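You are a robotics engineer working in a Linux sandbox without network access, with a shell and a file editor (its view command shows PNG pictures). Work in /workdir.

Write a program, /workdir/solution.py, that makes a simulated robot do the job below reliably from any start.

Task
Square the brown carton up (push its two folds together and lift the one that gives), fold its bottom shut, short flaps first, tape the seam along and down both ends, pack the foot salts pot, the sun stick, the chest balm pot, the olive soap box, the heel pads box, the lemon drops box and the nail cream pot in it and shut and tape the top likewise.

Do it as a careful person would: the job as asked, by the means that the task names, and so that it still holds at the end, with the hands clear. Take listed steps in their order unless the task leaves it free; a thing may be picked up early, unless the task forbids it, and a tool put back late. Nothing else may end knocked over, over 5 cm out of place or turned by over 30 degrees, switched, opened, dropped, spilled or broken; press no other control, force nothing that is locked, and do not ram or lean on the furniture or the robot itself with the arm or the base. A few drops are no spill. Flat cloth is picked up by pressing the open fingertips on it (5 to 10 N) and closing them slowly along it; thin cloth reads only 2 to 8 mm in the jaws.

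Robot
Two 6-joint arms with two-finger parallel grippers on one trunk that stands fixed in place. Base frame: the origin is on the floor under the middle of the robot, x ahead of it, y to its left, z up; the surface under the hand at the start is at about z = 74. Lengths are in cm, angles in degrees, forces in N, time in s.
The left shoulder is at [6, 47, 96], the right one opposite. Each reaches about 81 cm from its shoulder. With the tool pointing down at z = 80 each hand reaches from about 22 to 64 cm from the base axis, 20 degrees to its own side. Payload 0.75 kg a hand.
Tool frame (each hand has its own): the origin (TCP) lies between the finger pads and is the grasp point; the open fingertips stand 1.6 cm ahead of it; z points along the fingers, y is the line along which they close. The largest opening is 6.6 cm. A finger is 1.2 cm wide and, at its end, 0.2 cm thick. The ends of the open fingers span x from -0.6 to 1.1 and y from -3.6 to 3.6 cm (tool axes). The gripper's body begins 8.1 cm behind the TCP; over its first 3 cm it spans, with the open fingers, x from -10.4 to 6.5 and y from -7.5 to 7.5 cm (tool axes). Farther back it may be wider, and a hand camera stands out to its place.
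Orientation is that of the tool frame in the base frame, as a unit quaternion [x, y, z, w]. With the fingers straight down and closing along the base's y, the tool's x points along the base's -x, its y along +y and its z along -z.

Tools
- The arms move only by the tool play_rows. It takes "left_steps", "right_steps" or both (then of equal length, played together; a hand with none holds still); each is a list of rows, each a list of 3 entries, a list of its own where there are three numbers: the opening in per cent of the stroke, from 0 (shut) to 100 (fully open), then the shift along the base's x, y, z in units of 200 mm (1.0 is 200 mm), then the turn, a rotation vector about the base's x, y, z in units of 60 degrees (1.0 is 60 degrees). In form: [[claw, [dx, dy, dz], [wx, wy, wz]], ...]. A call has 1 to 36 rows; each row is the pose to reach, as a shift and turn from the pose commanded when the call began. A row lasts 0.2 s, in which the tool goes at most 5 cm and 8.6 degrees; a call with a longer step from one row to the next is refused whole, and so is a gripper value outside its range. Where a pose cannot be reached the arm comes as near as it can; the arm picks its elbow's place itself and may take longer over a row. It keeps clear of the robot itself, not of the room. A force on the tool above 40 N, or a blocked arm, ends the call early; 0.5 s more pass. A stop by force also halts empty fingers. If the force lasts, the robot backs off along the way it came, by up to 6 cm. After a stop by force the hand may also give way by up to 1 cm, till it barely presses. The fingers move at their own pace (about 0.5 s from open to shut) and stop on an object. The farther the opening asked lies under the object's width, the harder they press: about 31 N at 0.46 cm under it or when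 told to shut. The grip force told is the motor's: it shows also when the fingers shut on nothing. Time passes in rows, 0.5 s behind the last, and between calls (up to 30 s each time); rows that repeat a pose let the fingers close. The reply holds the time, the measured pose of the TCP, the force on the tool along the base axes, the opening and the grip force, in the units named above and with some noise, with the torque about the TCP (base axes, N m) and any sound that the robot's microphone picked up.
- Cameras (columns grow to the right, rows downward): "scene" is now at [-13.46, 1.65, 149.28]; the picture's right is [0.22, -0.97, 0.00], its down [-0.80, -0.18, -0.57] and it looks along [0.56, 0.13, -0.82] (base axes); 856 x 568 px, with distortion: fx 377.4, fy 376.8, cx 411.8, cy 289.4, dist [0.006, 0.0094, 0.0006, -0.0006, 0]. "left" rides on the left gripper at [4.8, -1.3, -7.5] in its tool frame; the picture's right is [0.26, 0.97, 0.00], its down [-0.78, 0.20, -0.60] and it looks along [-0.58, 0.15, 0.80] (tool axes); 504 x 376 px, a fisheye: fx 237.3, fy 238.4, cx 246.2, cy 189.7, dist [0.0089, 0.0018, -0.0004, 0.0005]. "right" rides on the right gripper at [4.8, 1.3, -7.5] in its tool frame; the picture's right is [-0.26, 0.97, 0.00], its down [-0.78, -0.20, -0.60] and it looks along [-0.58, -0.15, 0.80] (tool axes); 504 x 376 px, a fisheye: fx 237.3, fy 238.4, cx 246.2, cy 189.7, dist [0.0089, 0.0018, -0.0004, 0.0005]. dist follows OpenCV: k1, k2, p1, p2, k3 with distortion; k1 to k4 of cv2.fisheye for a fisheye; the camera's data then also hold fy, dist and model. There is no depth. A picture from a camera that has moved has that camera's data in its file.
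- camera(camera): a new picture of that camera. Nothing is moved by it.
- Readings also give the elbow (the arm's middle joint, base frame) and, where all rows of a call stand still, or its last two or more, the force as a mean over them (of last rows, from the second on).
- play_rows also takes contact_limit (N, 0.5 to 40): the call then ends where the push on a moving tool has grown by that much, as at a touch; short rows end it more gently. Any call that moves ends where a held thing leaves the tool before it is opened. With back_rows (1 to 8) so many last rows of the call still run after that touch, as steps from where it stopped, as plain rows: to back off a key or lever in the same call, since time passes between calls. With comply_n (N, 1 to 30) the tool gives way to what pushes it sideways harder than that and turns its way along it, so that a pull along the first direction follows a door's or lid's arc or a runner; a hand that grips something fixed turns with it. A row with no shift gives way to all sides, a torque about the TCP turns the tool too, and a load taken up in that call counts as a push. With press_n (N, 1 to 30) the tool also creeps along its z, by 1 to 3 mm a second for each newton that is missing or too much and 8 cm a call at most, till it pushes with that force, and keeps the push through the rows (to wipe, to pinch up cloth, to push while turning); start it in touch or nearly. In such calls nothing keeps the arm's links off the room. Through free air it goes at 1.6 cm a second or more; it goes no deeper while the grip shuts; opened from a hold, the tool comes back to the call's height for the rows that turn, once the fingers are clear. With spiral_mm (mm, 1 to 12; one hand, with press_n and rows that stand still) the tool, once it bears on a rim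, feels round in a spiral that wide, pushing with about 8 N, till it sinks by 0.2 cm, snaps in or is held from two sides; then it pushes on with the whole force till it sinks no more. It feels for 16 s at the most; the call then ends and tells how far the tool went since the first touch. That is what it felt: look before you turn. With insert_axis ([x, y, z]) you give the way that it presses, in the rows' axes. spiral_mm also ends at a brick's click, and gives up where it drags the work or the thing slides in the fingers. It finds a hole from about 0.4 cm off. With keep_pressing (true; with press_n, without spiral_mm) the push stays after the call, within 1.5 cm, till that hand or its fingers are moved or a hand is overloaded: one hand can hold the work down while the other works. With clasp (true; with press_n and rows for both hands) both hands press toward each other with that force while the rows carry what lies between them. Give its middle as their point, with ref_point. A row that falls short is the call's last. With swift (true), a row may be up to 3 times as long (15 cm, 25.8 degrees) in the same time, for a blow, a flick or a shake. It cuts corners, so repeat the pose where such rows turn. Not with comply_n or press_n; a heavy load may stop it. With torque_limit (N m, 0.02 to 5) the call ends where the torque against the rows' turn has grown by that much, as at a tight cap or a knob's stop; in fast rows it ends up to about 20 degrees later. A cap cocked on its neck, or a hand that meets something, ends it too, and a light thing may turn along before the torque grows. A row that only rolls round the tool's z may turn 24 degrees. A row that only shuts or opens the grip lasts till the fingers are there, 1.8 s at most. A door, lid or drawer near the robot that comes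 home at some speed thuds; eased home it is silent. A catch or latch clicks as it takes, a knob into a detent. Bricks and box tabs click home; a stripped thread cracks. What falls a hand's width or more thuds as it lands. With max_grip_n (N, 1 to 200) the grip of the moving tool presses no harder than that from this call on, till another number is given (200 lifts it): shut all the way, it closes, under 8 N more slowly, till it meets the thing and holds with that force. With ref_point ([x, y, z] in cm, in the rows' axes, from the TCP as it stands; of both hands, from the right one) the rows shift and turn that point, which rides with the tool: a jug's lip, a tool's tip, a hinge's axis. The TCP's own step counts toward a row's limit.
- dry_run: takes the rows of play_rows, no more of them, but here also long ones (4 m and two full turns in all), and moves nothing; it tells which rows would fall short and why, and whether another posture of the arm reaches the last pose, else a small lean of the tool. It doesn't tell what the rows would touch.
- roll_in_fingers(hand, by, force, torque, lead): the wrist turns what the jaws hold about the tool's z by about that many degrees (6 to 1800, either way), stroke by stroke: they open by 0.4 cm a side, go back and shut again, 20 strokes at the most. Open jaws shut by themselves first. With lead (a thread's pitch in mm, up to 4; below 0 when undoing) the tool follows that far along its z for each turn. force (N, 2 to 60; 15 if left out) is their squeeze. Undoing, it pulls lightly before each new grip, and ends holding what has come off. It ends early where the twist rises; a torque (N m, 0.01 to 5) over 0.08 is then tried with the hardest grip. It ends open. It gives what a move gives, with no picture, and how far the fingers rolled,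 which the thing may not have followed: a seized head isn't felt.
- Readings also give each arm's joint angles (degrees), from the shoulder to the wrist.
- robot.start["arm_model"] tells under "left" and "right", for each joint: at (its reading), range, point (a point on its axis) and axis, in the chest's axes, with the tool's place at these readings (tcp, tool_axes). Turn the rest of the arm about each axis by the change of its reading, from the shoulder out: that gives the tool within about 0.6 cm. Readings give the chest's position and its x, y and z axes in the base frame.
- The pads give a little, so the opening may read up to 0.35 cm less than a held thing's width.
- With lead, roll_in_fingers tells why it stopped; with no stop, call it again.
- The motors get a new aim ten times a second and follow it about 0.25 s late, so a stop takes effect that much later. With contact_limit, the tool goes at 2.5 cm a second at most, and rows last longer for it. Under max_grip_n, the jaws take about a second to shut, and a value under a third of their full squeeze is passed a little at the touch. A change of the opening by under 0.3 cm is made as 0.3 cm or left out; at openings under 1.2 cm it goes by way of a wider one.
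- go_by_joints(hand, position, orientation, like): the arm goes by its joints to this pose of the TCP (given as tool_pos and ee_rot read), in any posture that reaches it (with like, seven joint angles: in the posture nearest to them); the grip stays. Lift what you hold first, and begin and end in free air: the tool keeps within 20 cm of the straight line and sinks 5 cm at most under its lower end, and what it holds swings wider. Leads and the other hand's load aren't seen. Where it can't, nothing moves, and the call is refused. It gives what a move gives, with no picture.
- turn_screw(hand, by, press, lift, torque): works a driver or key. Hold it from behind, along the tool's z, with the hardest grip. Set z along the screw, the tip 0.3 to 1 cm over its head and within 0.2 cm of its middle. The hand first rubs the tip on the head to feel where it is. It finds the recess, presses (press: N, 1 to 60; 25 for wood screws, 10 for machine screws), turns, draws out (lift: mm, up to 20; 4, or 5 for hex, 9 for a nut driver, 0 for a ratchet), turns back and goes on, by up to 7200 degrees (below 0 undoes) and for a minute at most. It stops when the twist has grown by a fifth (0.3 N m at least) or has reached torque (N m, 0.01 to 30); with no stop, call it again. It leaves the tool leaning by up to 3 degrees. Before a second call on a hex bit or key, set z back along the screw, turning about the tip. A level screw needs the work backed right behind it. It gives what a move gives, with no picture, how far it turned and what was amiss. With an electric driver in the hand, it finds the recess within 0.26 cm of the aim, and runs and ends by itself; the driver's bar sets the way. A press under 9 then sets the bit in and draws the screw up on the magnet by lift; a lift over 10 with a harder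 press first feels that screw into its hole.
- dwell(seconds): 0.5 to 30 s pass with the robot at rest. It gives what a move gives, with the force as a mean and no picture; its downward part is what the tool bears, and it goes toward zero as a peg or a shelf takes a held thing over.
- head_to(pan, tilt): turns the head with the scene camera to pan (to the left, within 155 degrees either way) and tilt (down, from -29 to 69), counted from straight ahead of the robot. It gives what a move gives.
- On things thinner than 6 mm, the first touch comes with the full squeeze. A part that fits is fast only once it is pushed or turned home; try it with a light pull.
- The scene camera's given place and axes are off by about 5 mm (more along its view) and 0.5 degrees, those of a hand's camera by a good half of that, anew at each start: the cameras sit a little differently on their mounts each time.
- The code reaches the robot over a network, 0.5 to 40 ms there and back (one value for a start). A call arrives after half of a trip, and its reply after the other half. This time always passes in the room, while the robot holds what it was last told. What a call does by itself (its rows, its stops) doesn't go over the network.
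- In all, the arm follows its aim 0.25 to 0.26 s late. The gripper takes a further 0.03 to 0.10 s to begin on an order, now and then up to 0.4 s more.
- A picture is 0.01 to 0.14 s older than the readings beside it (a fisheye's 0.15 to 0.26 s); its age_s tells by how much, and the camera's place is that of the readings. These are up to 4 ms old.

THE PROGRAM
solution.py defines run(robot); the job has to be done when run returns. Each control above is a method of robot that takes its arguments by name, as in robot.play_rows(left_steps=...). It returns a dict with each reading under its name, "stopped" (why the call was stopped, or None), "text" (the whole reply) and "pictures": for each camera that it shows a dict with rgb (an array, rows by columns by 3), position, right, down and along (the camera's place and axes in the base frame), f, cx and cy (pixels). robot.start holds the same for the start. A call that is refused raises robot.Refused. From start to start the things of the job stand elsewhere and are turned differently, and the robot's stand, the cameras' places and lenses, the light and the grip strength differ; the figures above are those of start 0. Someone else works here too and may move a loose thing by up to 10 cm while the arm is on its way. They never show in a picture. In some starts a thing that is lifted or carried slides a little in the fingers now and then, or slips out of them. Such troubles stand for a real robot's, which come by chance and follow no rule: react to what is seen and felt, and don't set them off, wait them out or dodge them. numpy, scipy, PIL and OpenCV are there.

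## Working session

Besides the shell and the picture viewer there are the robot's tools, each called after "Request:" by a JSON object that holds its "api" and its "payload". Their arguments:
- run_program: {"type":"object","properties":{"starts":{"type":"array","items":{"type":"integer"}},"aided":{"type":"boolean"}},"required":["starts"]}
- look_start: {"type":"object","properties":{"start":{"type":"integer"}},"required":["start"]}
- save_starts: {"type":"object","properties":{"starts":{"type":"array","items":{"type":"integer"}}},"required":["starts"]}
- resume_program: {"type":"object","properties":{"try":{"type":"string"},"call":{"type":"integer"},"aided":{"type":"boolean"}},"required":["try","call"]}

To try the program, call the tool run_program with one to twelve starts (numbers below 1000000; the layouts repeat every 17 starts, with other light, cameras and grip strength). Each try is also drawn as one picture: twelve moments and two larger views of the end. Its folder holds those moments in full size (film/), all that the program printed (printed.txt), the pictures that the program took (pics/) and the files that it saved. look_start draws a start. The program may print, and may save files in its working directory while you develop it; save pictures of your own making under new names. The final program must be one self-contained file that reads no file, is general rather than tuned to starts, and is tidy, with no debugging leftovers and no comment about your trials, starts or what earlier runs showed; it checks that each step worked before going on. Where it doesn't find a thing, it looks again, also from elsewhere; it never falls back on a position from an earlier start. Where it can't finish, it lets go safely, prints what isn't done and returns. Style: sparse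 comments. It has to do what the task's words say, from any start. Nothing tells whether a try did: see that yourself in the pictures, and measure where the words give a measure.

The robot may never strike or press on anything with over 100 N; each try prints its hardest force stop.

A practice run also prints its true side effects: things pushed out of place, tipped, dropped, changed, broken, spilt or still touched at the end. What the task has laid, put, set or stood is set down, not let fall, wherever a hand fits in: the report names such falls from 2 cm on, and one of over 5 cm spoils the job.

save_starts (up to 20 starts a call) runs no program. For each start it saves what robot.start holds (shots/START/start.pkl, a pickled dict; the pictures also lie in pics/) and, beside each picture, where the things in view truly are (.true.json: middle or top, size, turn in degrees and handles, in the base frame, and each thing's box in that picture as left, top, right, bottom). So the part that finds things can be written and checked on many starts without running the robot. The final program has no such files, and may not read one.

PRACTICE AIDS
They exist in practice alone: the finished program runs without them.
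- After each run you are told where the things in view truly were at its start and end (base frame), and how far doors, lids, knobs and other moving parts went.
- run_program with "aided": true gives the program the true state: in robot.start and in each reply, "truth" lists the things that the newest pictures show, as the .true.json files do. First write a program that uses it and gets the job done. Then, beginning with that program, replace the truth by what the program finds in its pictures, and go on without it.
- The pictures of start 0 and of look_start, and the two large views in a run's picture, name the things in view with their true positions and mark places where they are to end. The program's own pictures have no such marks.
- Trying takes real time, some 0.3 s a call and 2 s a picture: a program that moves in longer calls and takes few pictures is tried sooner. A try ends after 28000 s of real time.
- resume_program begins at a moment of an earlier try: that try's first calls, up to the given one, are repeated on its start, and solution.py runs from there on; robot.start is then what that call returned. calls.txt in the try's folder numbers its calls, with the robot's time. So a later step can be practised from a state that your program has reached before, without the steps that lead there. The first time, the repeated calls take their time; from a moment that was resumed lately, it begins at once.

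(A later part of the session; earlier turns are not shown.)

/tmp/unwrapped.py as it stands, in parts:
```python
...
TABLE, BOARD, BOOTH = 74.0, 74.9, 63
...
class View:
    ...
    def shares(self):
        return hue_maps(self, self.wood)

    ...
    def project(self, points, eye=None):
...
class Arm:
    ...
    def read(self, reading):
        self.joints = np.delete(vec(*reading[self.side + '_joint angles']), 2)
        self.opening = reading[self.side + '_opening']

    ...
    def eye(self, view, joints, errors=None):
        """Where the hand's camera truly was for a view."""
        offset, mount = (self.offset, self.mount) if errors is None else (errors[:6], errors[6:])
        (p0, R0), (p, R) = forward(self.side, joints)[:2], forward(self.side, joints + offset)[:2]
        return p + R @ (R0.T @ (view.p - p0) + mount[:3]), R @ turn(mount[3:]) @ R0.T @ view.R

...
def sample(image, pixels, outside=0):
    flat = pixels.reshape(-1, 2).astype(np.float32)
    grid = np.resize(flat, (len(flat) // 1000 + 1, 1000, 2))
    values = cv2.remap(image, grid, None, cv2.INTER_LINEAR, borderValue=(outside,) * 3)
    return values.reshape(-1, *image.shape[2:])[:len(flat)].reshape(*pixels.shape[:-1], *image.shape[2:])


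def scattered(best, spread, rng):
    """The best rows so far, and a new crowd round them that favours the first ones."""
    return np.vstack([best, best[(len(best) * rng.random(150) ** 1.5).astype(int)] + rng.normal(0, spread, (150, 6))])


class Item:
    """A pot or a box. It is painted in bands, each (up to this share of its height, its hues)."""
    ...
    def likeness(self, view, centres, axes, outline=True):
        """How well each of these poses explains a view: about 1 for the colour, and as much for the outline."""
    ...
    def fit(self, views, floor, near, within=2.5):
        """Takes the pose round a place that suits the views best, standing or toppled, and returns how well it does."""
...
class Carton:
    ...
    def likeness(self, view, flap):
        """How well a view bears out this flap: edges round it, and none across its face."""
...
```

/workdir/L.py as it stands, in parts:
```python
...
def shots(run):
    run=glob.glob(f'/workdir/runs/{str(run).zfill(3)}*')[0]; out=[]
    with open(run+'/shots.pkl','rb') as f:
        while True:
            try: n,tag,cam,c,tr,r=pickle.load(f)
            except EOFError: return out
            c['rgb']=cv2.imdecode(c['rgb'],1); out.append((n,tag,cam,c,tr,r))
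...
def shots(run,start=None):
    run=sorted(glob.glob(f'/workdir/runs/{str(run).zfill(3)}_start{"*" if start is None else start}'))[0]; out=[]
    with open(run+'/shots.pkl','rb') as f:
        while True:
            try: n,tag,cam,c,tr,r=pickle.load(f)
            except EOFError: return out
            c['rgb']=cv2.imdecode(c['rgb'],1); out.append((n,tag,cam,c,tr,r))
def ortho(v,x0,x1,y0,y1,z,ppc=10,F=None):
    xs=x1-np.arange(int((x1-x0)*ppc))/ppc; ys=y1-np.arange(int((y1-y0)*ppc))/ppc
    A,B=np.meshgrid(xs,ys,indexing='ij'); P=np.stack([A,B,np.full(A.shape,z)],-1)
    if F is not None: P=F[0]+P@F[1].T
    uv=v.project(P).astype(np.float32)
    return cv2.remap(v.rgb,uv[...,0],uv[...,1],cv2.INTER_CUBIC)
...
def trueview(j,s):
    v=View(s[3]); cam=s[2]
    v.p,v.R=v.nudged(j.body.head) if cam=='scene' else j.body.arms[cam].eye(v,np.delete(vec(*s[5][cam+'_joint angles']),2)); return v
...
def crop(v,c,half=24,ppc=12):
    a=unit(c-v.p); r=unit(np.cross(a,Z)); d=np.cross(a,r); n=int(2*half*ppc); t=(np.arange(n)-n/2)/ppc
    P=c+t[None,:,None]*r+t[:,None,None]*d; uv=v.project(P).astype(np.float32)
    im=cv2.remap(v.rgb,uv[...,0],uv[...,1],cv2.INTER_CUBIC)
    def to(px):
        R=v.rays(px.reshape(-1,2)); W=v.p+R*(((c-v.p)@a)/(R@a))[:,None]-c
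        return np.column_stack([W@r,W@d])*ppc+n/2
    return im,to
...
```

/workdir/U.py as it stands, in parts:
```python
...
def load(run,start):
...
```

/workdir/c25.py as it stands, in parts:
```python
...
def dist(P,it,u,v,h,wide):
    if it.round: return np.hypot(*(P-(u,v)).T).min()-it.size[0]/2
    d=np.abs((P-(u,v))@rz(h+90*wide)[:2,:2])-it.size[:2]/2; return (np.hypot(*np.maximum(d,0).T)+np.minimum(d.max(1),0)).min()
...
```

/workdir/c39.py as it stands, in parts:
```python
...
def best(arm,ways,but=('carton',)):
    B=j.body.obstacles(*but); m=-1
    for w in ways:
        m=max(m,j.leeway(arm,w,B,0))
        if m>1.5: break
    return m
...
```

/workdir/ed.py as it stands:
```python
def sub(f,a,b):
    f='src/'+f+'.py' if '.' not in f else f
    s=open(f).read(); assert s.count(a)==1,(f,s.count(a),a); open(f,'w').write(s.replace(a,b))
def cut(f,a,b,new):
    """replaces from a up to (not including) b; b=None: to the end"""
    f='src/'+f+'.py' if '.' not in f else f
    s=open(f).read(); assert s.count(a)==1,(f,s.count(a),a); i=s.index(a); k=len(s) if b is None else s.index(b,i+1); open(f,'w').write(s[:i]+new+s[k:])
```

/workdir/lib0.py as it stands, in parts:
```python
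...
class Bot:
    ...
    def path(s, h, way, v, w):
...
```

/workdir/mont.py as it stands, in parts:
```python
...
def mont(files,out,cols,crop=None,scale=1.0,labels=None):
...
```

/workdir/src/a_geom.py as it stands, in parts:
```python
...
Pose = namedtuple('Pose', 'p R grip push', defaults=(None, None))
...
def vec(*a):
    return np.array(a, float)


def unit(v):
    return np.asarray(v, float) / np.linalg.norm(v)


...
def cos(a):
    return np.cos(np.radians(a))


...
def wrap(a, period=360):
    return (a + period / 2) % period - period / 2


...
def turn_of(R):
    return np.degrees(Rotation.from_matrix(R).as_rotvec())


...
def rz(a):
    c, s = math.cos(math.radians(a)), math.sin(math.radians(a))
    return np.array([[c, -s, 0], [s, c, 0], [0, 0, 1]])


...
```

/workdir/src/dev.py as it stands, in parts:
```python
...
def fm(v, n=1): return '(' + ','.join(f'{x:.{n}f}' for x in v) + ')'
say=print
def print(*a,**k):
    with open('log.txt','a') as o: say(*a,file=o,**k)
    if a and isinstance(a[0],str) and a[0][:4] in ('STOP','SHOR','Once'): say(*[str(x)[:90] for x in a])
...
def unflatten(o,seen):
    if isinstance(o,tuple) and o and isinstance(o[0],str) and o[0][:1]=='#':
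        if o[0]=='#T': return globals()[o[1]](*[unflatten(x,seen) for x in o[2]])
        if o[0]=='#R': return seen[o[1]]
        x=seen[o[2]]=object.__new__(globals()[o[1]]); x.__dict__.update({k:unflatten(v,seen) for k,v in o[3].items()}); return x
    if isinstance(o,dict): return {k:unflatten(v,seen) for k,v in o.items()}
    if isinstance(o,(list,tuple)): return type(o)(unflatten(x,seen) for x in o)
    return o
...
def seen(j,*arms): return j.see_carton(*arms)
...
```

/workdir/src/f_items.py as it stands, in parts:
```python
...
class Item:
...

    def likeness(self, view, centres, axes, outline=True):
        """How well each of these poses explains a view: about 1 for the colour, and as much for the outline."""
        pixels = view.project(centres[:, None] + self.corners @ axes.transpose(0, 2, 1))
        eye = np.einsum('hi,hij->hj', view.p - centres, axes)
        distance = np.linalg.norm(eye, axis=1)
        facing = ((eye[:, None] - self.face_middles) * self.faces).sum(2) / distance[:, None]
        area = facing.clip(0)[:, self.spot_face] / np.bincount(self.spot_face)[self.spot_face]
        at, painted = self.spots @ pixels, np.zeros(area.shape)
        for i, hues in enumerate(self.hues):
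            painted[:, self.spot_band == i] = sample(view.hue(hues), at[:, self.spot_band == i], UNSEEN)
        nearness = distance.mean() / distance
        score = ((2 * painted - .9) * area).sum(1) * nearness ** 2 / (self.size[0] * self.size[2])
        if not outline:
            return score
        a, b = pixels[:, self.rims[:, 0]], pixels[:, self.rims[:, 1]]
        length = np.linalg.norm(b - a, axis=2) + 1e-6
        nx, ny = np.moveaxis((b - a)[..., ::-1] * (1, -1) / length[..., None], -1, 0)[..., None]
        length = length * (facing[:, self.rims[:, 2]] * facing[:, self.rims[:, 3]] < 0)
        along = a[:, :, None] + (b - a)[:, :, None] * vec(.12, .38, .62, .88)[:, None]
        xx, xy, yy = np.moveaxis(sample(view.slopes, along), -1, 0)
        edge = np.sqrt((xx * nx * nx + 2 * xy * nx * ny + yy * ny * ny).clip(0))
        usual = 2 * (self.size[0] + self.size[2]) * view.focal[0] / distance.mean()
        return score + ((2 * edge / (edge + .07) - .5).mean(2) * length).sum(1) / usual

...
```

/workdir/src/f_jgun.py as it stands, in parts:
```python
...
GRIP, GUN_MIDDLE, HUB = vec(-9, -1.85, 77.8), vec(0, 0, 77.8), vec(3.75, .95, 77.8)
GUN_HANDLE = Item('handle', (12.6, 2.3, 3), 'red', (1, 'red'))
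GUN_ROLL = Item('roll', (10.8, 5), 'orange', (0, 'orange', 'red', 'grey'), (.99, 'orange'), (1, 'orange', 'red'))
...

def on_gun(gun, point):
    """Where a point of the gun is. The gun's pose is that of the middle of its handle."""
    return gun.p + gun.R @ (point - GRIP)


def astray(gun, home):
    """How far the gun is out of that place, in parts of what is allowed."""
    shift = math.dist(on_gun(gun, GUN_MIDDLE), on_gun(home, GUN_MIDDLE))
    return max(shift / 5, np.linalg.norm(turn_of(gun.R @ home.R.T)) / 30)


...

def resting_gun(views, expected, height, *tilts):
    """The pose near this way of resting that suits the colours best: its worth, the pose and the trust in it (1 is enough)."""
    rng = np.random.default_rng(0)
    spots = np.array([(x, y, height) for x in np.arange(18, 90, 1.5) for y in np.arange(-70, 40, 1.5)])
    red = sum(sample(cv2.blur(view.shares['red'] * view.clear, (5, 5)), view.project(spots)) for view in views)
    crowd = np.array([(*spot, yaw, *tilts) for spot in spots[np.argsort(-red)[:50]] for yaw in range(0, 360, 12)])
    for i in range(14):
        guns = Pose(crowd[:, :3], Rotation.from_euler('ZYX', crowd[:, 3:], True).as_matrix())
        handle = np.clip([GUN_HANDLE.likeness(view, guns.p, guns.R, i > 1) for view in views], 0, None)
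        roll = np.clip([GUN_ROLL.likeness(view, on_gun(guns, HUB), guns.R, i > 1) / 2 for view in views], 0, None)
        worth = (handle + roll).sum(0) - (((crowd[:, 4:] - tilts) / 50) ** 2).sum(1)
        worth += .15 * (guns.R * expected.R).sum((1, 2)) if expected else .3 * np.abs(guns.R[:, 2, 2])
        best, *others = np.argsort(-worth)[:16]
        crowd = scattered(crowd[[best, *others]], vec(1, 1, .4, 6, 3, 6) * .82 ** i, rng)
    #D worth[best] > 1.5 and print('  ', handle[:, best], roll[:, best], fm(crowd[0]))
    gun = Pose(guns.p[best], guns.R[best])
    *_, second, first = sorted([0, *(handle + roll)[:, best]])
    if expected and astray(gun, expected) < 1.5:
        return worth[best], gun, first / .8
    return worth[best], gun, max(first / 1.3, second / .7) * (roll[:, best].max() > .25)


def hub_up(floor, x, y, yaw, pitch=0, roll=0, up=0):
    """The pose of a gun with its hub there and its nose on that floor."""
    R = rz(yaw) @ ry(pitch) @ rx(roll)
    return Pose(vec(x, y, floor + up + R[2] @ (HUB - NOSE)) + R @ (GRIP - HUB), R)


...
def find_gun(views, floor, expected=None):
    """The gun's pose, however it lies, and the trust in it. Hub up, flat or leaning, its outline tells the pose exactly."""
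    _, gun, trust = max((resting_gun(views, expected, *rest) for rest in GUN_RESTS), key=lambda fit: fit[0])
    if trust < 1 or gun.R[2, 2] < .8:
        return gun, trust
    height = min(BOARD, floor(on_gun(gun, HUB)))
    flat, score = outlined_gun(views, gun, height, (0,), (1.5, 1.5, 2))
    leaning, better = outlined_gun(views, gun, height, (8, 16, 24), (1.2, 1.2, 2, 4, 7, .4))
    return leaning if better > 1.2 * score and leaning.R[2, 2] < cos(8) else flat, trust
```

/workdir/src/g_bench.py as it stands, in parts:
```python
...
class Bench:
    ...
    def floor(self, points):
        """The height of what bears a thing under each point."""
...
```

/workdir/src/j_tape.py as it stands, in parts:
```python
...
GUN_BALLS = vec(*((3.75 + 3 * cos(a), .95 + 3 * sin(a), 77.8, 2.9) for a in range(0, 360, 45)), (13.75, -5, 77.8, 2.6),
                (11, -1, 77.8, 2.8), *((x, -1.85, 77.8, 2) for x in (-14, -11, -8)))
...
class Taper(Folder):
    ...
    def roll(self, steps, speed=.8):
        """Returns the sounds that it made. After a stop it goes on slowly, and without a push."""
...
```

View /workdir/v/a.png

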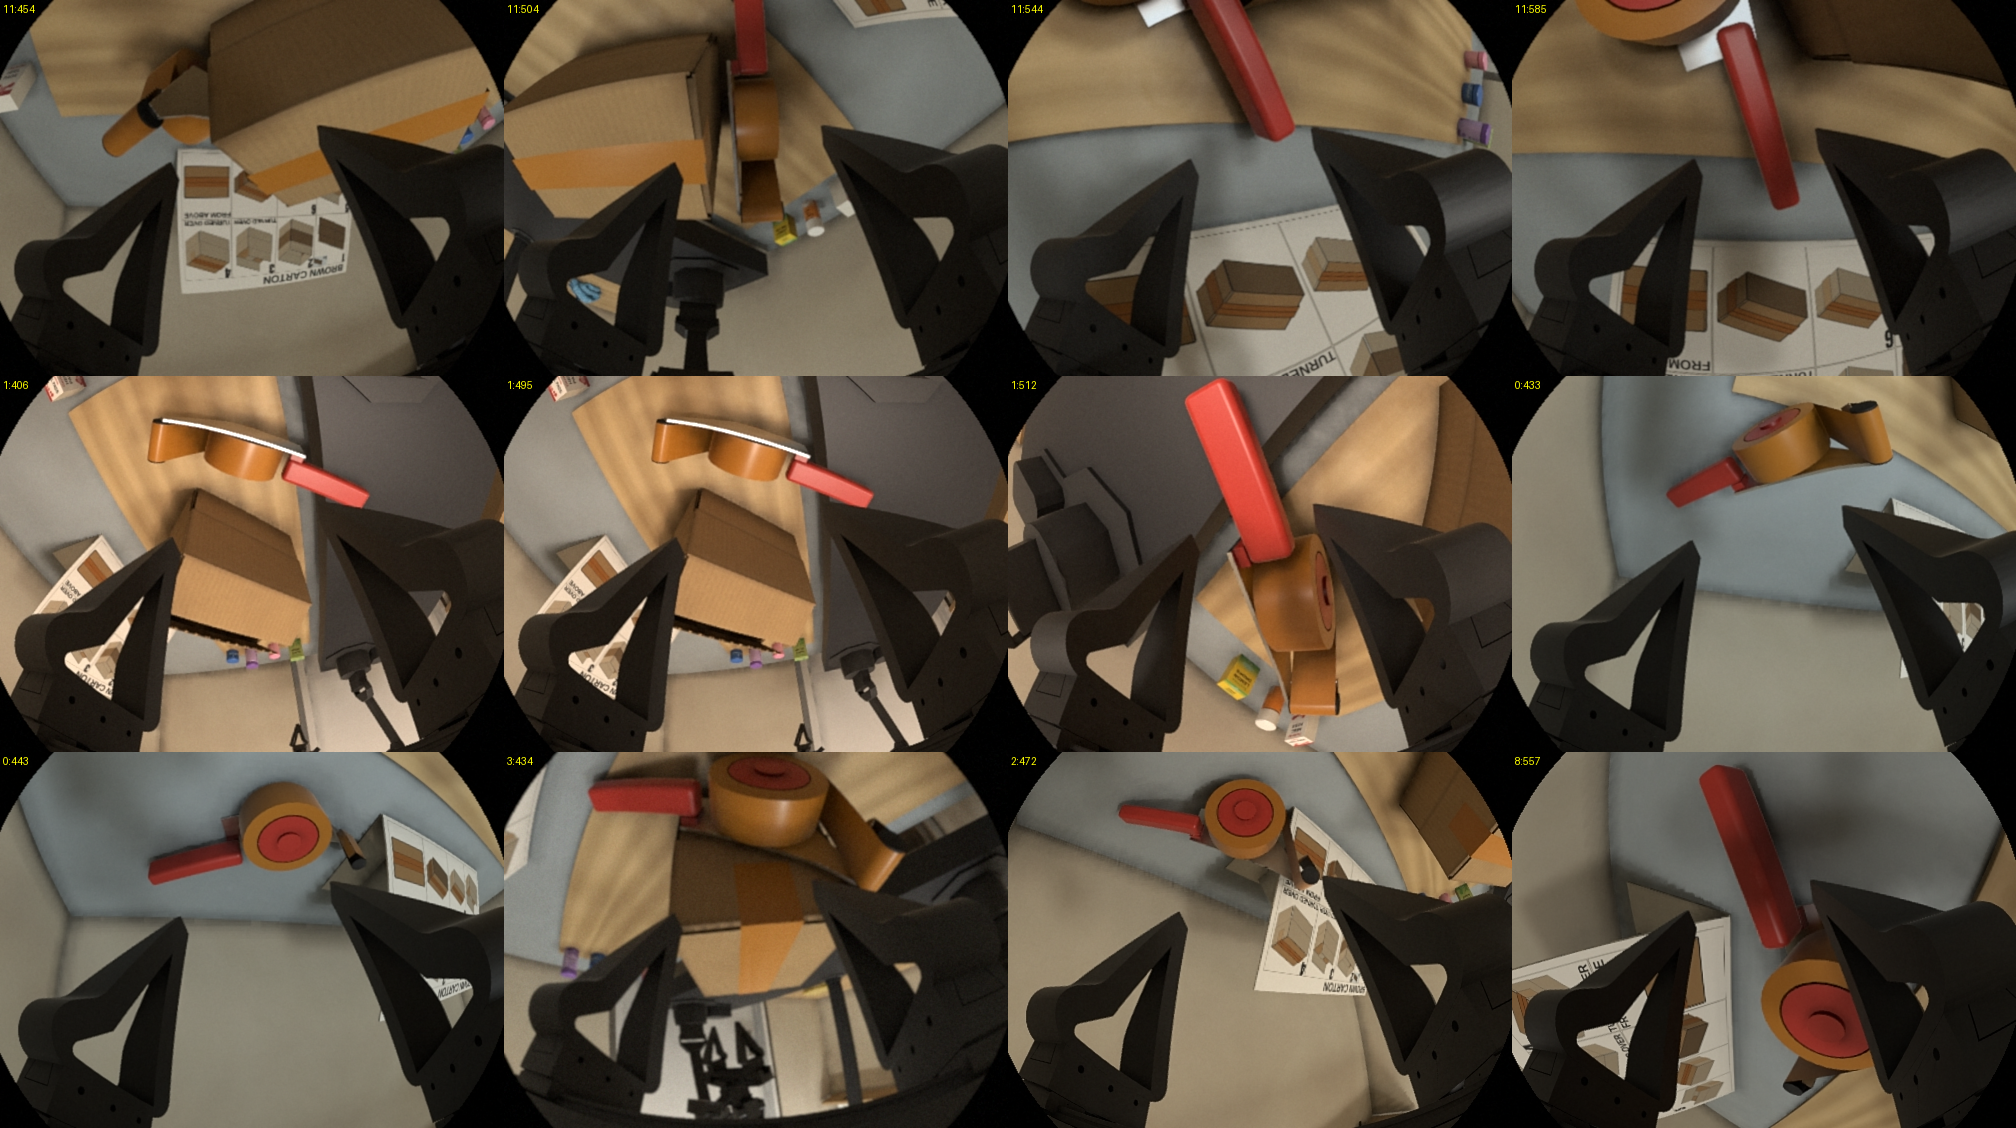

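```bash
cd /workdir && cat > g_data.py <<'E'
# collects views of the gun, grouped by its true pose -> gdata.pkl
from L import *
def true_pose(t):
    h,c=vec(*t['handles'][0]),vec(*t['centre']); best=None
    off=vec(9.35,1.7,0)
    for r0 in range(-180,180,30):
        f=lambda x:np.r_[h+Rotation.from_euler('ZYX',x,True).apply(off)-c,(math.degrees(math.acos(np.clip(cos(x[1])*cos(x[2]),-1,1)))-t['tilt'])/6,wrap(x[0]-t['yaw'])/6]
        s=least_squares(f,(t['yaw'],1,r0+1.))
        if best is None or s.cost<best.cost: best=s
    return Pose(h,Rotation.from_euler('ZYX',best.x,True).as_matrix())
if __name__=='__main__':
  out=[];seen=[]
  for d in sorted(glob.glob('runs/1[0-9][0-9]_start*')):
    if not os.path.exists(d+'/shots.pkl') or not os.path.exists(d+'/log.txt') or 'tape gun' not in open(d+'/log.txt').read() and int(d[5:8])<142: continue
    cks=sorted(((int(re.findall(r'\d+',f)[-1]),f) for f in glob.glob(d+'/ck_[cg][0-9]*.pkl')))
    if not cks: continue
    S=shots(d[5:8],d.split('start')[1]); groups=[]; home=None
    for s in S:
        t=next((t for t in s[4] or [] if 'gun' in t['name']),None)
        if not t: continue
        h=vec(*t['handles'][0])
        if t['tilt']<2 and abs(t['yaw'])<8 and h[1]<-38 and 26<h[0]<37: continue
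        if 1.5<s[5].get('right_opening',6)<4 and math.dist(s[5]['right_tool_pos'],h)<9: continue
        key=np.r_[h,t['centre'],t['tilt']/10]
        if groups and np.abs(groups[-1][0]-key).max()<.35: groups[-1][2].append(s)
        else: groups.append((key,t,[s]))
    for key,t,ss in groups:
        if any(np.abs(k-key).max()<.35 and n>=len(ss) for k,n in seen): continue
        f=([f for n,f in cks if n<=ss[-1][0]] or [cks[0][1]])[-1]
        try: j=unflatten(pickle.load(open(f,'rb'))[1],{})
        except Exception as e: say(d,e); break
        if not j.carton: continue
        g=true_pose(t); V=[]
        for s in ss:
            v=trueview(j,s); v.wood=j.body.wood[s[2]]; m=on_gun(g,GUN_MIDDLE)
            if s[2]!='scene' and (math.dist(v.p,m)>45 or unit(m-v.p)@v.R[:,2]<.7): continue
            if any(math.dist(v.p,w[2])<.5 and (s[2]!='scene' or math.dist(s[5]['right_tool_pos'],w[6])<2) for w in V): continue
            V.append((s[0],s[2],v.p,v.R,v.wood,s[3],s[5]['right_tool_pos']))
        if len(V)>1:
            seen.append((key,len(ss))); out.append(dict(d=d[5:],gun=g,V=V[:6],ck=f))
            say(len(out)-1,d[5:],fm(g.p,0),fm(Rotation.from_matrix(g.R).as_euler('ZYX',True),0),''.join(v[1][0] for v in V[:6]))
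  pickle.dump(out,open('gdata.pkl','wb'))
E
sed -i '2a import os' g_data.py; time python g_data.py 2>&1 | tail -90
```

```text
0 131_start10 (26,-31,78) (-24,0,0) srsr
1 131_start10 (26,-31,78) (-28,-0,-0) srsr
2 131_start10 (49,-43,91) (-70,69,90) ssr
3 140_start10 (37,-22,92) (-62,69,90) srsrrs
4 145_start55 (24,-23,80) (-26,-13,-90) srsrsr
5 145_start55 (24,-16,77) (-53,-24,-90) srsr
6 146_start55 (24,-34,78) (-20,-0,0) srssr
7 146_start55 (26,-17,77) (-33,-24,-90) srsrsr
8 146_start55 (72,-48,77) (174,-24,-90) ss
9 146_start55 (71,-61,76) (170,-4,-179) sssr
10 148_start55 (22,-21,77) (-25,-27,-90) srsrsr
11 148_start55 (21,-22,78) (-71,0,0) ssr
12 149_start55 (22,-21,77) (-25,-27,-90) srsrsr
13 149_start55 (22,-23,78) (-69,-0,-0) ssr
14 149_start55 (29,-26,78) (-68,-0,0) ssr
15 150_start1 (19,-24,84) (-40,27,90) srsrrr
16 150_start3 (55,-14,78) (-124,-21,-90) srr
17 150_start5 (34,-38,78) (1,-0,-0) srrssr
18 150_start5 (38,-29,92) (-55,69,90) srsr
19 150_start5 (24,-36,78) (-17,-0,-0) ssr
20 150_start5 (35,-38,78) (1,0,0) srssrr
21 150_start5 (58,-28,77) (-166,-24,-90) srsr
22 150_start5 (57,-25,78) (-177,-21,-53) ssrsrr
23 150_start7 (29,-35,78) (-21,0,0) srssr
24 150_start7 (41,-48,78) (1,-0,0) sssr
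25 151_start1 (17,-26,85) (-32,28,90) srsrsr
26 151_start1 (18,-26,84) (-31,27,90) srsr
27 151_start1 (19,-26,85) (-15,20,-160) sr
28 151_start11 (54,-18,77) (-132,-24,-90) srsrsr
29 151_start11 (49,-14,78) (-148,0,0) ss
30 151_start11 (50,-15,78) (-156,-0,-0) ssrr
31 151_start11 (27,-44,77) (1,-4,-179) sr
32 151_start3 (54,-16,78) (-137,-21,-90) srrsr
33 151_start8 (75,-32,76) (146,-4,1) rsrr
34 151_start8 (75,-30,76) (153,-5,-2) rrsr
35 151_start8 (73,-31,77) (126,0,0) rsr
real	0m30.219s
user	0m28.920s
sys	0m1.387s
```

```bash
cd /workdir && python - <<'E'
s=open('g_data.py').read()
s=s.replace("""    for s in S:
        t=next((t for t in s[4] or [] if 'gun' in t['name']),None)
""","""    for i,s in enumerate(S):
        t=next((t for u in S[i:i+1+(s[2]=='scene')] if u[0]-s[0]<6 for t in u[4] or [] if 'gun' in t['name']),None)
""").replace(">45 or",">55 or").replace("<.7): continue","<.5): continue")
open('g_data.py','w').write(s)
E
python g_data.py | cut -c1-70 | paste - - | column -t -s$'\t' | cut -c1-150; cat > g_show.py <<'E'
from L import *
import sys
D=pickle.load(open('gdata.pkl','rb'))
def views(e):
    out=[]
    for n,cam,p,R,wood,c,_ in e['V']:
        v=View(c,wood); v.p,v.R=p,R; v.cam=cam; out.append(v)
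    return out
if __name__=='__main__':
  ims=[]
  for a in sys.argv[1:]:
    i,k,z=a.split(':'); e=D[int(i)]; v=views(e)[int(k)]; g=e['gun']
    im=ortho(v,-17,19,-10,10,float(z),14,(g.p-g.R@GRIP,g.R)).copy()
    for x in range(-15,19,5): cv2.line(im,(0,(19-x)*14),(280,(19-x)*14),(0,255,0),1)
    for y in range(-5,10,5): cv2.line(im,((10-y)*14,0),((10-y)*14,504),(0,255,0),1)
    ims.append(Image.fromarray(im))
  mont(ims,'v/a.png',6)
E
```

```text
bash: column: command not found
```

```bash
cd /workdir && python g_data.py | cut -c1-70 | sed 's/_start/:/' | paste - - -
```

```text
0 131:10 (26,-31,78) (-24,0,0) srsr	1 131:10 (26,-31,78) (-28,-0,-0) srsr	2 131:10 (49,-43,91) (-70,69,90) srsr
3 140:10 (37,-22,92) (-62,69,90) srsrrr	4 145:55 (24,-23,80) (-26,-13,-90) srsrsr	5 145:55 (24,-16,77) (-53,-24,-90) srsr
6 146:55 (24,-34,78) (-20,-0,0) srssr	7 146:55 (26,-17,77) (-33,-24,-90) srsrsr	8 146:55 (72,-48,77) (174,-24,-90) srs
9 146:55 (71,-61,76) (170,-4,-179) srssr	10 148:55 (22,-21,77) (-25,-27,-90) srsrsr	11 148:55 (21,-22,78) (-71,0,0) ssr
12 149:55 (22,-21,77) (-25,-27,-90) srsrsr	13 149:55 (22,-23,78) (-69,-0,-0) ssr	14 149:55 (29,-26,78) (-68,-0,0) ssr
15 150:1 (19,-24,84) (-40,27,90) srsrrr	16 150:2 (72,-46,77) (141,-21,-90) sr	17 150:3 (55,-14,78) (-124,-21,-90) srr
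18 150:5 (34,-38,78) (1,-0,-0) srrrrs	19 150:5 (38,-29,92) (-55,69,90) srrsr	20 150:5 (24,-36,78) (-17,-0,-0) ssr
21 150:5 (35,-38,78) (1,0,0) srsssr	22 150:5 (58,-28,77) (-166,-24,-90) srlrsr	23 150:5 (57,-25,78) (-177,-21,-53) ssrsrr
24 150:7 (29,-35,78) (-21,0,0) srssr	25 150:7 (41,-48,78) (1,-0,0) srsrsr	26 150:8 (76,-37,77) (167,-21,-90) sr
27 151:0 (72,-52,77) (136,-21,-90) sr	28 151:0 (81,-45,77) (116,-0,-0) sr	29 151:1 (17,-26,85) (-32,28,90) srsrsr
30 151:1 (18,-26,84) (-31,27,90) srsr	31 151:1 (19,-26,85) (-15,20,-160) sr	32 151:11 (54,-18,77) (-132,-24,-90) srrsrr
33 151:11 (49,-14,78) (-148,0,0) ssr	34 151:11 (50,-15,78) (-156,-0,-0) srsrr	35 151:11 (27,-44,77) (1,-4,-179) sr
36 151:2 (75,-48,77) (136,-21,-90) sr	37 151:2 (79,-45,78) (126,-1,62) sr	38 151:3 (54,-16,78) (-137,-21,-90) srrsr
39 151:8 (76,-33,77) (178,-21,-90) sr	40 151:8 (75,-32,76) (146,-4,1) rsrr	41 151:8 (75,-30,76) (153,-5,-2) rrsr
42 151:8 (76,-26,77) (138,0,0) sr	43 151:8 (74,-29,77) (129,0,0) sr	44 151:8 (73,-31,77) (126,0,0) srsr
```

```bash
cd /workdir && python g_show.py 0:1:80.3 24:1:80.3 24:1:75.2 35:1:75 9:1:75 14:2:80.3
```

```text
(no output)
```

View /workdir/v/a.png

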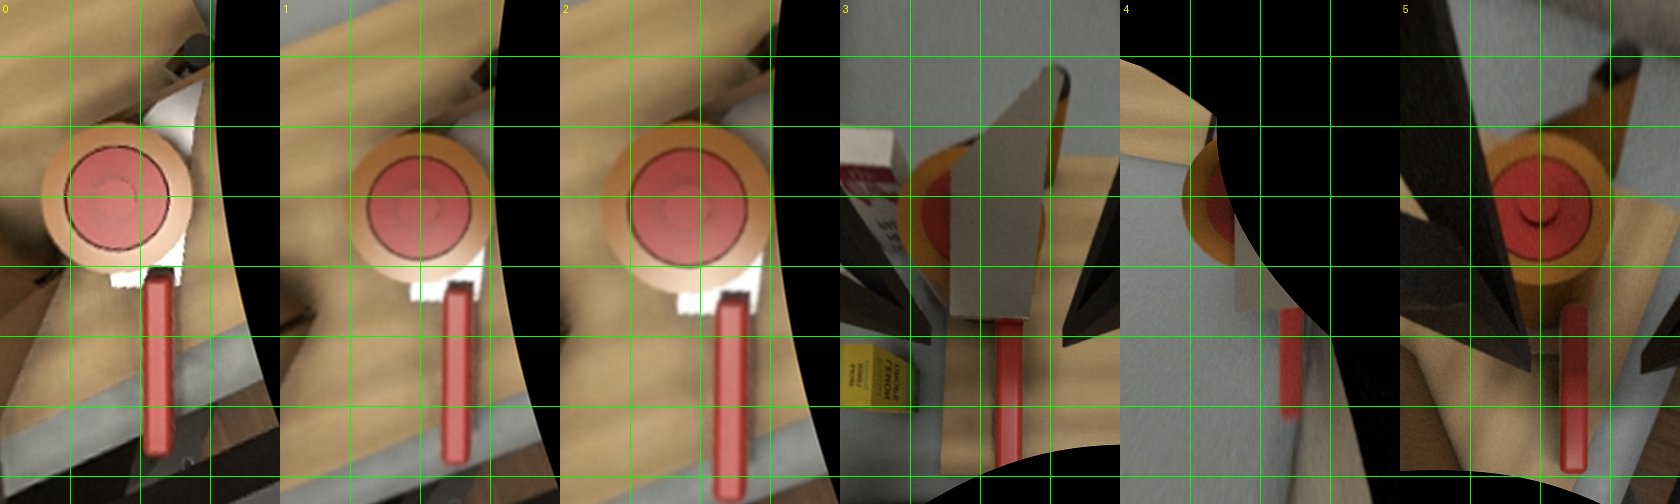

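```bash
cd /workdir && cat > g_eval.py <<'E'
from g_show import *
import io
from multiprocessing import Pool
def one(i):
    e=D[i]; j=unflatten(pickle.load(open(e['ck'],'rb'))[1],{}); T=e['gun']; out=[]; bad=0; t=time.process_time()
    if i==37: T=Pose(T.p,Rotation.from_euler('ZYX',(126,-21,-60),True).as_matrix())
    n=len(e['V'])
    for idx in [[0],[0,1]]+[list(range(n))]*(n>2):
        V=[views(e)[k] for k in idx]
        with contextlib.redirect_stdout(io.StringIO()): g,trust=find_gun(V,j.floor,**({'screen':j.body.things.get('carton')} if 'screen' in find_gun.__code__.co_varnames else {}))
        dp,da=math.dist(g.p,T.p),np.linalg.norm(turn_of(g.R@T.R.T)); b=dp>2.2 or da>25
        out.append(f"{''.join(v.cam[0] for v in V)} {dp:.1f} {da:.0f} t{trust:.1f}{'!' if b else ''}"); bad=bad+np.eye(3)[min(2,len(idx)-1)]*b
    return f'{i}: '+' | '.join(out),bad,time.process_time()-t
if __name__=='__main__':
    I=[int(a) for a in sys.argv[1:] if a.isdigit()] or range(len(D))
    with Pool(2) as p: R=p.map(one,I,1)
    for s,b,_ in R:
        if 'all' in sys.argv or b[1:].any(): say(s)
    say(sum(r[1] for r in R),'of',len(R),f'{np.mean([r[2] for r in R]):.1f}s')
E
time python g_eval.py
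```

```text
2: s 23.5 180 t1.7! | sr 1.5 173 t2.1! | srsr 1.4 174 t2.9!
3: s 20.7 154 t0.0! | sr 2.0 174 t2.1! | srsrrr 1.3 179 t2.2!
4: s 2.4 12 t1.9! | sr 1.3 172 t2.3! | srsrsr 1.8 5 t3.4
9: s 5.9 12 t0.9! | sr 4.1 13 t0.9! | srssr 3.4 18 t2.0!
15: s 7.3 171 t2.0! | sr 2.3 28 t1.9! | srsrrr 2.2 21 t2.9
19: s 18.8 99 t1.4! | sr 1.1 176 t2.1! | srrsr 1.0 175 t2.1!
29: s 6.4 170 t1.9! | sr 2.8 35 t1.9! | srsrsr 0.7 26 t3.0!
30: s 7.2 147 t0.0! | sr 1.0 151 t0.0! | srsr 0.8 81 t0.0!
31: s 9.2 162 t0.0! | sr 2.4 159 t0.0!
32: s 16.7 103 t0.4! | sr 1.2 30 t1.4! | srrsrr 1.0 7 t2.5
33: s 16.1 175 t0.4! | ss 16.1 174 t0.7! | ssr 2.0 179 t0.0!
40: r 1.0 6 t2.0 | rs 2.2 177 t2.1! | rsrr 0.7 5 t3.1
[23. 12.  7.] of 45 5.0s
real	1m55.515s
user	3m43.276s
sys	0m2.284s
```

```bash
cd /workdir && cp -r src old/src_151 && python - <<'E'
from ed import *
sub('f_items',"def likeness(self, view, centres, axes, outline=True):","def likeness(self, view, centres, axes, outline=True, far=None):")
sub('f_items',"""        distance = np.linalg.norm(eye, axis=1)
        facing""","""        distance = np.linalg.norm(eye, axis=1)
        far = far or distance.mean()
        facing""")
sub('f_items',"""        nearness = distance.mean() / distance
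        score = ((2 * painted - .9) * area).sum(1) * nearness ** 2 /""","""        score = ((2 * painted - .9) * area).sum(1) * (far / distance) ** 2 /""")
sub('f_items',"view.focal[0] / distance.mean()","view.focal[0] / far")
cut('f_jgun',"GUN_HANDLE = Item(","def on_gun","""
# What is seen of the gun: each piece with its middle, its turn and its weight in a fit.
GUN_PIECES = ((Item('handle', (12.6, 2.1, 3), 'red', (1, 'red')), GRIP, 0, 1),
              (Item('roll', (10.8, 5), 'orange', (0, 'orange', 'red', 'grey'), (.99, 'orange'), (1, 'orange', 'red')), HUB, 0, .5),
              (Item('tape', (9.7, 1, 5), 'orange', (1, 'orange')), vec(11, -1.7, 77.8), -62, .4))


""")
cut('f_jgun',"def resting_gun","def hub_up","""def resting_guns(x, floor):
    \"\"\"Poses from rows of (the handle's x and y, lift off the floor, yaw, pitch, roll).\"\"\"
    R = Rotation.from_euler('ZYX', x[:, 3:], True).as_matrix()
    depth = (GUN_BALLS[:, 3] - R[:, 2] @ (GUN_BALLS[:, :3] - GRIP).T).max(1)
    hubs = (x[:, :3] + R @ (HUB - GRIP)) * (1, 1, 0)
    return Pose(x[:, :3] + np.outer(floor(hubs).clip(None, BOARD) + depth, Z), R)


def gun_likeness(views, guns, near, outline=True):
    \"\"\"How well each of these poses explains each view, piece by piece.\"\"\"
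    scores = np.array([[weight * piece.likeness(view, on_gun(guns, middle), guns.R @ rz(yaw), outline, max(20, math.dist(view.p, near)))
                        for view in views] for piece, middle, yaw, weight in GUN_PIECES])
    for score, view in zip(scores[2], views):
        tape, hub = (on_gun(guns, GUN_PIECES[i][1]) - view.p for i in (2, 1))
        score *= np.clip(np.linalg.norm(np.cross(tape, hub), axis=1) / np.linalg.norm(tape, axis=1) / 4 - .8, 0, 1)
    return np.maximum(scores, scores / 4).clip(-.3, 2.5)


def coloured_gun(views, floor, expected):
    \"\"\"The pose that suits the colours best, and the trust in it (1 is enough).\"\"\"
    def refined(crowd, rounds):
        for i in rounds:
            crowd = scattered(crowd, vec(1, 1, .4, 7, 6, 12) * .85 ** i, rng) if i else crowd
            guns = resting_guns(crowd, floor)
            worth = gun_likeness(views, guns, near, i > 1).sum((0, 1)) - .15 * crowd[:, 2] ** 2
            worth += .1 * (guns.R * expected.R).sum((1, 2)) if expected else .2 * guns.R[:, 2, 2].clip(0)
            crowd = crowd[np.argsort(-worth)[:16]]
        return worth.max(), crowd

    def reddest(pitch, roll):
        rows = np.array([(x, y, 0, 0, pitch, roll) for x in np.arange(12, 90, 1.5) for y in np.arange(-70, 40, 1.5)])
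        spots = resting_guns(rows, floor).p
        return rows[np.argsort(-sum(sample(red, view.project(spots)) for red, view in zip(reds, views)))[:40]]

    rng, reds = np.random.default_rng(0), [cv2.blur(view.shares['red'] * view.clear, (5, 5)) for view in views]
    near = expected.p if expected else np.median(resting_guns(reddest(0, 0), floor).p, 0)
    fits = [refined(np.vstack([rows + (0, 0, 0, yaw, 0, 0) for yaw in range(0, 360, 15)]), range(5))
            for rows in itertools.starmap(reddest, GUN_RESTS)]
    fits = [refined(crowd, range(3, 16)) for _, crowd in sorted(fits, key=lambda fit: -fit[0])[:4]]
    guns = resting_guns(max(fits, key=lambda fit: fit[0])[1][:1], floor)
    gun, (handle, roll, _) = Pose(guns.p[0], guns.R[0]), gun_likeness(views, guns, guns.p[0])[..., 0].clip(0)
    *_, second, first = sorted([0, *handle + roll])  #D print('  ', handle, roll, fm(gun.p), [round(f[0], 2) for f in fits])
    if expected and astray(gun, expected) < 1.5:
        return gun, first / .8
    return gun, max(first / 1.3, second / .7) * (roll.max() > .25)


""")
sub('f_jgun',"""-62, .4))
""","""-62, .4))

# Pitch and roll of the ways in which it can come to rest.
GUN_RESTS = (-22, -90), (-15, -55), (0, 55), *itertools.product((0, 22, 60), (0, 90, 180, -90))
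""")
sub('f_jgun',"    _, gun, trust = max((resting_gun(views, expected, *rest) for rest in GUN_RESTS), key=lambda fit: fit[0])","    gun, trust = coloured_gun(views, floor, expected)")
E
time python g_eval.py
```

```text
2: s 2.2 174 t1.4! | sr 1.2 174 t1.7! | srsr 1.3 176 t2.7!
3: s 1.8 179 t1.2! | sr 1.5 170 t1.7! | srsrrr 1.3 179 t2.2!
9: s 36.0 82 t0.8! | sr 6.6 23 t0.9! | srssr 0.5 7 t1.7
12: s 6.5 25 t1.1! | sr 1.6 7 t1.0 | srsrsr 4.8 19 t2.2!
15: s 0.7 179 t1.7! | sr 0.6 177 t3.0! | srsrrr 0.4 176 t3.4!
17: s 14.6 147 t0.8! | sr 1.0 1 t1.4 | srr 0.9 137 t2.4!
19: s 20.4 116 t1.5! | sr 0.8 173 t1.7! | srrsr 0.8 178 t2.2!
29: s 0.7 178 t1.6! | sr 0.7 178 t3.0! | srsrsr 0.7 176 t3.1!
30: s 12.6 87 t0.0! | sr 0.6 176 t2.2! | srsr 0.7 178 t3.9!
31: s 6.6 178 t0.0! | sr 0.6 175 t0.0!
32: s 4.6 140 t0.6! | sr 4.1 130 t0.7! | srrsrr 1.1 21 t2.4
33: s 11.3 110 t0.6! | ss 8.8 112 t1.1! | ssr 2.6 87 t1.1!
36: s 28.7 70 t1.0! | sr 4.8 90 t1.9!
38: s 13.2 152 t0.8! | sr 4.6 132 t0.9! | srrsr 1.1 145 t3.5!
[27. 12. 10.] of 45 6.6s
real	2m33.893s
user	4m58.527s
sys	0m1.965s
```

```bash
cd /workdir && python - <<'E'
s=open('g_data.py').read()
s=s.replace("if best is None or s.cost<best.cost: best=s","s.cost+=.02*(wrap(s.x[2])>0)\n        if best is None or s.cost<best.cost: best=s")
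open('g_data.py','w').write(s)
s=open('g_eval.py').read()
s=s.replace("    if i==37: T=Pose(T.p,Rotation.from_euler('ZYX',(126,-21,-60),True).as_matrix())\n","")
open('g_eval.py','w').write(s)
E
python g_data.py | sed -n '3,4p;16p;20p;30,32p;38p'; cat > g_ov.py <<'E'
from g_show import *
ims=[];lab=[]
for a in sys.argv[1:]:
    i,idx=a.split(':'); e=D[int(i)]; j=unflatten(pickle.load(open(e['ck'],'rb'))[1],{}); V=[views(e)[int(k)] for k in idx]
    g,t=find_gun(V,j.floor,**({'screen':j.body.things.get('carton')} if 'screen' in find_gun.__code__.co_varnames else {})); T=e['gun']
    say(a,fm(g.p),fm(Rotation.from_matrix(g.R).as_euler('ZYX',True),0),'true',fm(T.p),fm(Rotation.from_matrix(T.R).as_euler('ZYX',True),0))
    for v in V[:4]:
        im,to=crop(v,on_gun(T,GUN_MIDDLE),22,8); im=im.copy()
        for G,col in ((T,(0,255,0)),(g,(0,0,255))):
            for piece,m,yaw,_ in GUN_PIECES:
                px=to(v.project(on_gun(G,m)+piece.corners@(G.R@rz(yaw)).T))
                if np.abs(px).max()<3000: cv2.polylines(im,[cv2.convexHull(px.astype(np.int32))],True,col,1)
        ims.append(Image.fromarray(im)); lab.append(a)
mont(ims,'v/a.png',5,labels=lab)
E
python g_ov.py 12:0123 17:012 38:0124 33:012 36:01 31:01 9:01
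```

```text
2 131_start10 (49,-43,91) (-70,49,-90) srsr
3 140_start10 (37,-22,92) (-62,49,-90) srsrrr
15 150_start1 (19,-24,84) (-40,7,-90) srsrrr
19 150_start5 (38,-29,92) (-55,49,-90) srrsr
29 151_start1 (17,-26,85) (-32,7,-90) srsrsr
30 151_start1 (18,-26,84) (-31,7,-90) srsr
31 151_start1 (19,-26,85) (-15,20,-160) sr
37 151_start2 (79,-45,78) (126,-19,-60) sr
   [0.68 0.1  0.69 0.28] [0.73 0.11 0.73 0.3 ] (21.5,-21.5,78.3) [np.float64(4.97), np.float64(4.9), np.float64(4.64), np.float64(5.05)]
12:0123 (21.5,-21.5,78.3) (-25,-22,-92) true (21.8,-21.4,76.7) (-25,-27,-90)
   [0.   1.02 1.36] [0.26 0.69 0.73] (54.4,-14.1,78.6) [np.float64(3.63), np.float64(3.03), np.float64(3.58), np.float64(4.0)]
17:012 (54.4,-14.1,78.6) (-126,-23,134) true (55.1,-13.8,78.1) (-124,-21,-90)
   [0.   1.26 1.52 1.58] [0.08 0.73 1.1  0.89] (53.5,-16.6,78.7) [np.float64(7.03), np.float64(6.98), np.float64(7.3), np.float64(6.99)]
38:0124 (53.5,-16.6,78.7) (-136,-21,125) true (54.1,-16.2,78.1) (-137,-21,-90)
   [0. 0. 0.] [0.8  0.81 0.  ] (47.0,-15.5,78.2) [np.float64(2.85), np.float64(2.76), np.float64(1.96), np.float64(1.31)]
33:012 (47.0,-15.5,78.2) (134,-18,56) true (48.8,-13.7,77.8) (-148,-0,-0)
   [0.86 1.88] [0.27 0.6 ] (74.7,-47.0,77.1) [np.float64(3.62), np.float64(3.66), np.float64(3.68), np.float64(3.63)]
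  outline (70.2,-41.3,123.6) 19.802935438563686
  outline (67.1,-39.7,129.0,12.3,5.0,-0.0) 22.401074131412834
36:01 (79.6,-50.3,76.9) (124,0,0) true (75.4,-48.1,77.2) (136,-21,-90)
   [1.24 1.67] [0. 0.] (18.8,-26.3,85.4) [np.float64(3.07), np.float64(2.52), np.float64(2.43), np.float64(2.24)]
31:01 (18.8,-26.3,85.4) (-18,19,14) true (18.6,-26.2,84.9) (-15,20,-160)
   [0.23 0.  ] [0.14 1.14] (71.8,-60.2,82.6) [np.float64(1.97), np.float64(1.41), np.float64(1.31), np.float64(1.16)]
9:01 (71.8,-60.2,82.6) (163,14,167) true (71.4,-61.1,76.1) (170,-4,-179)
```

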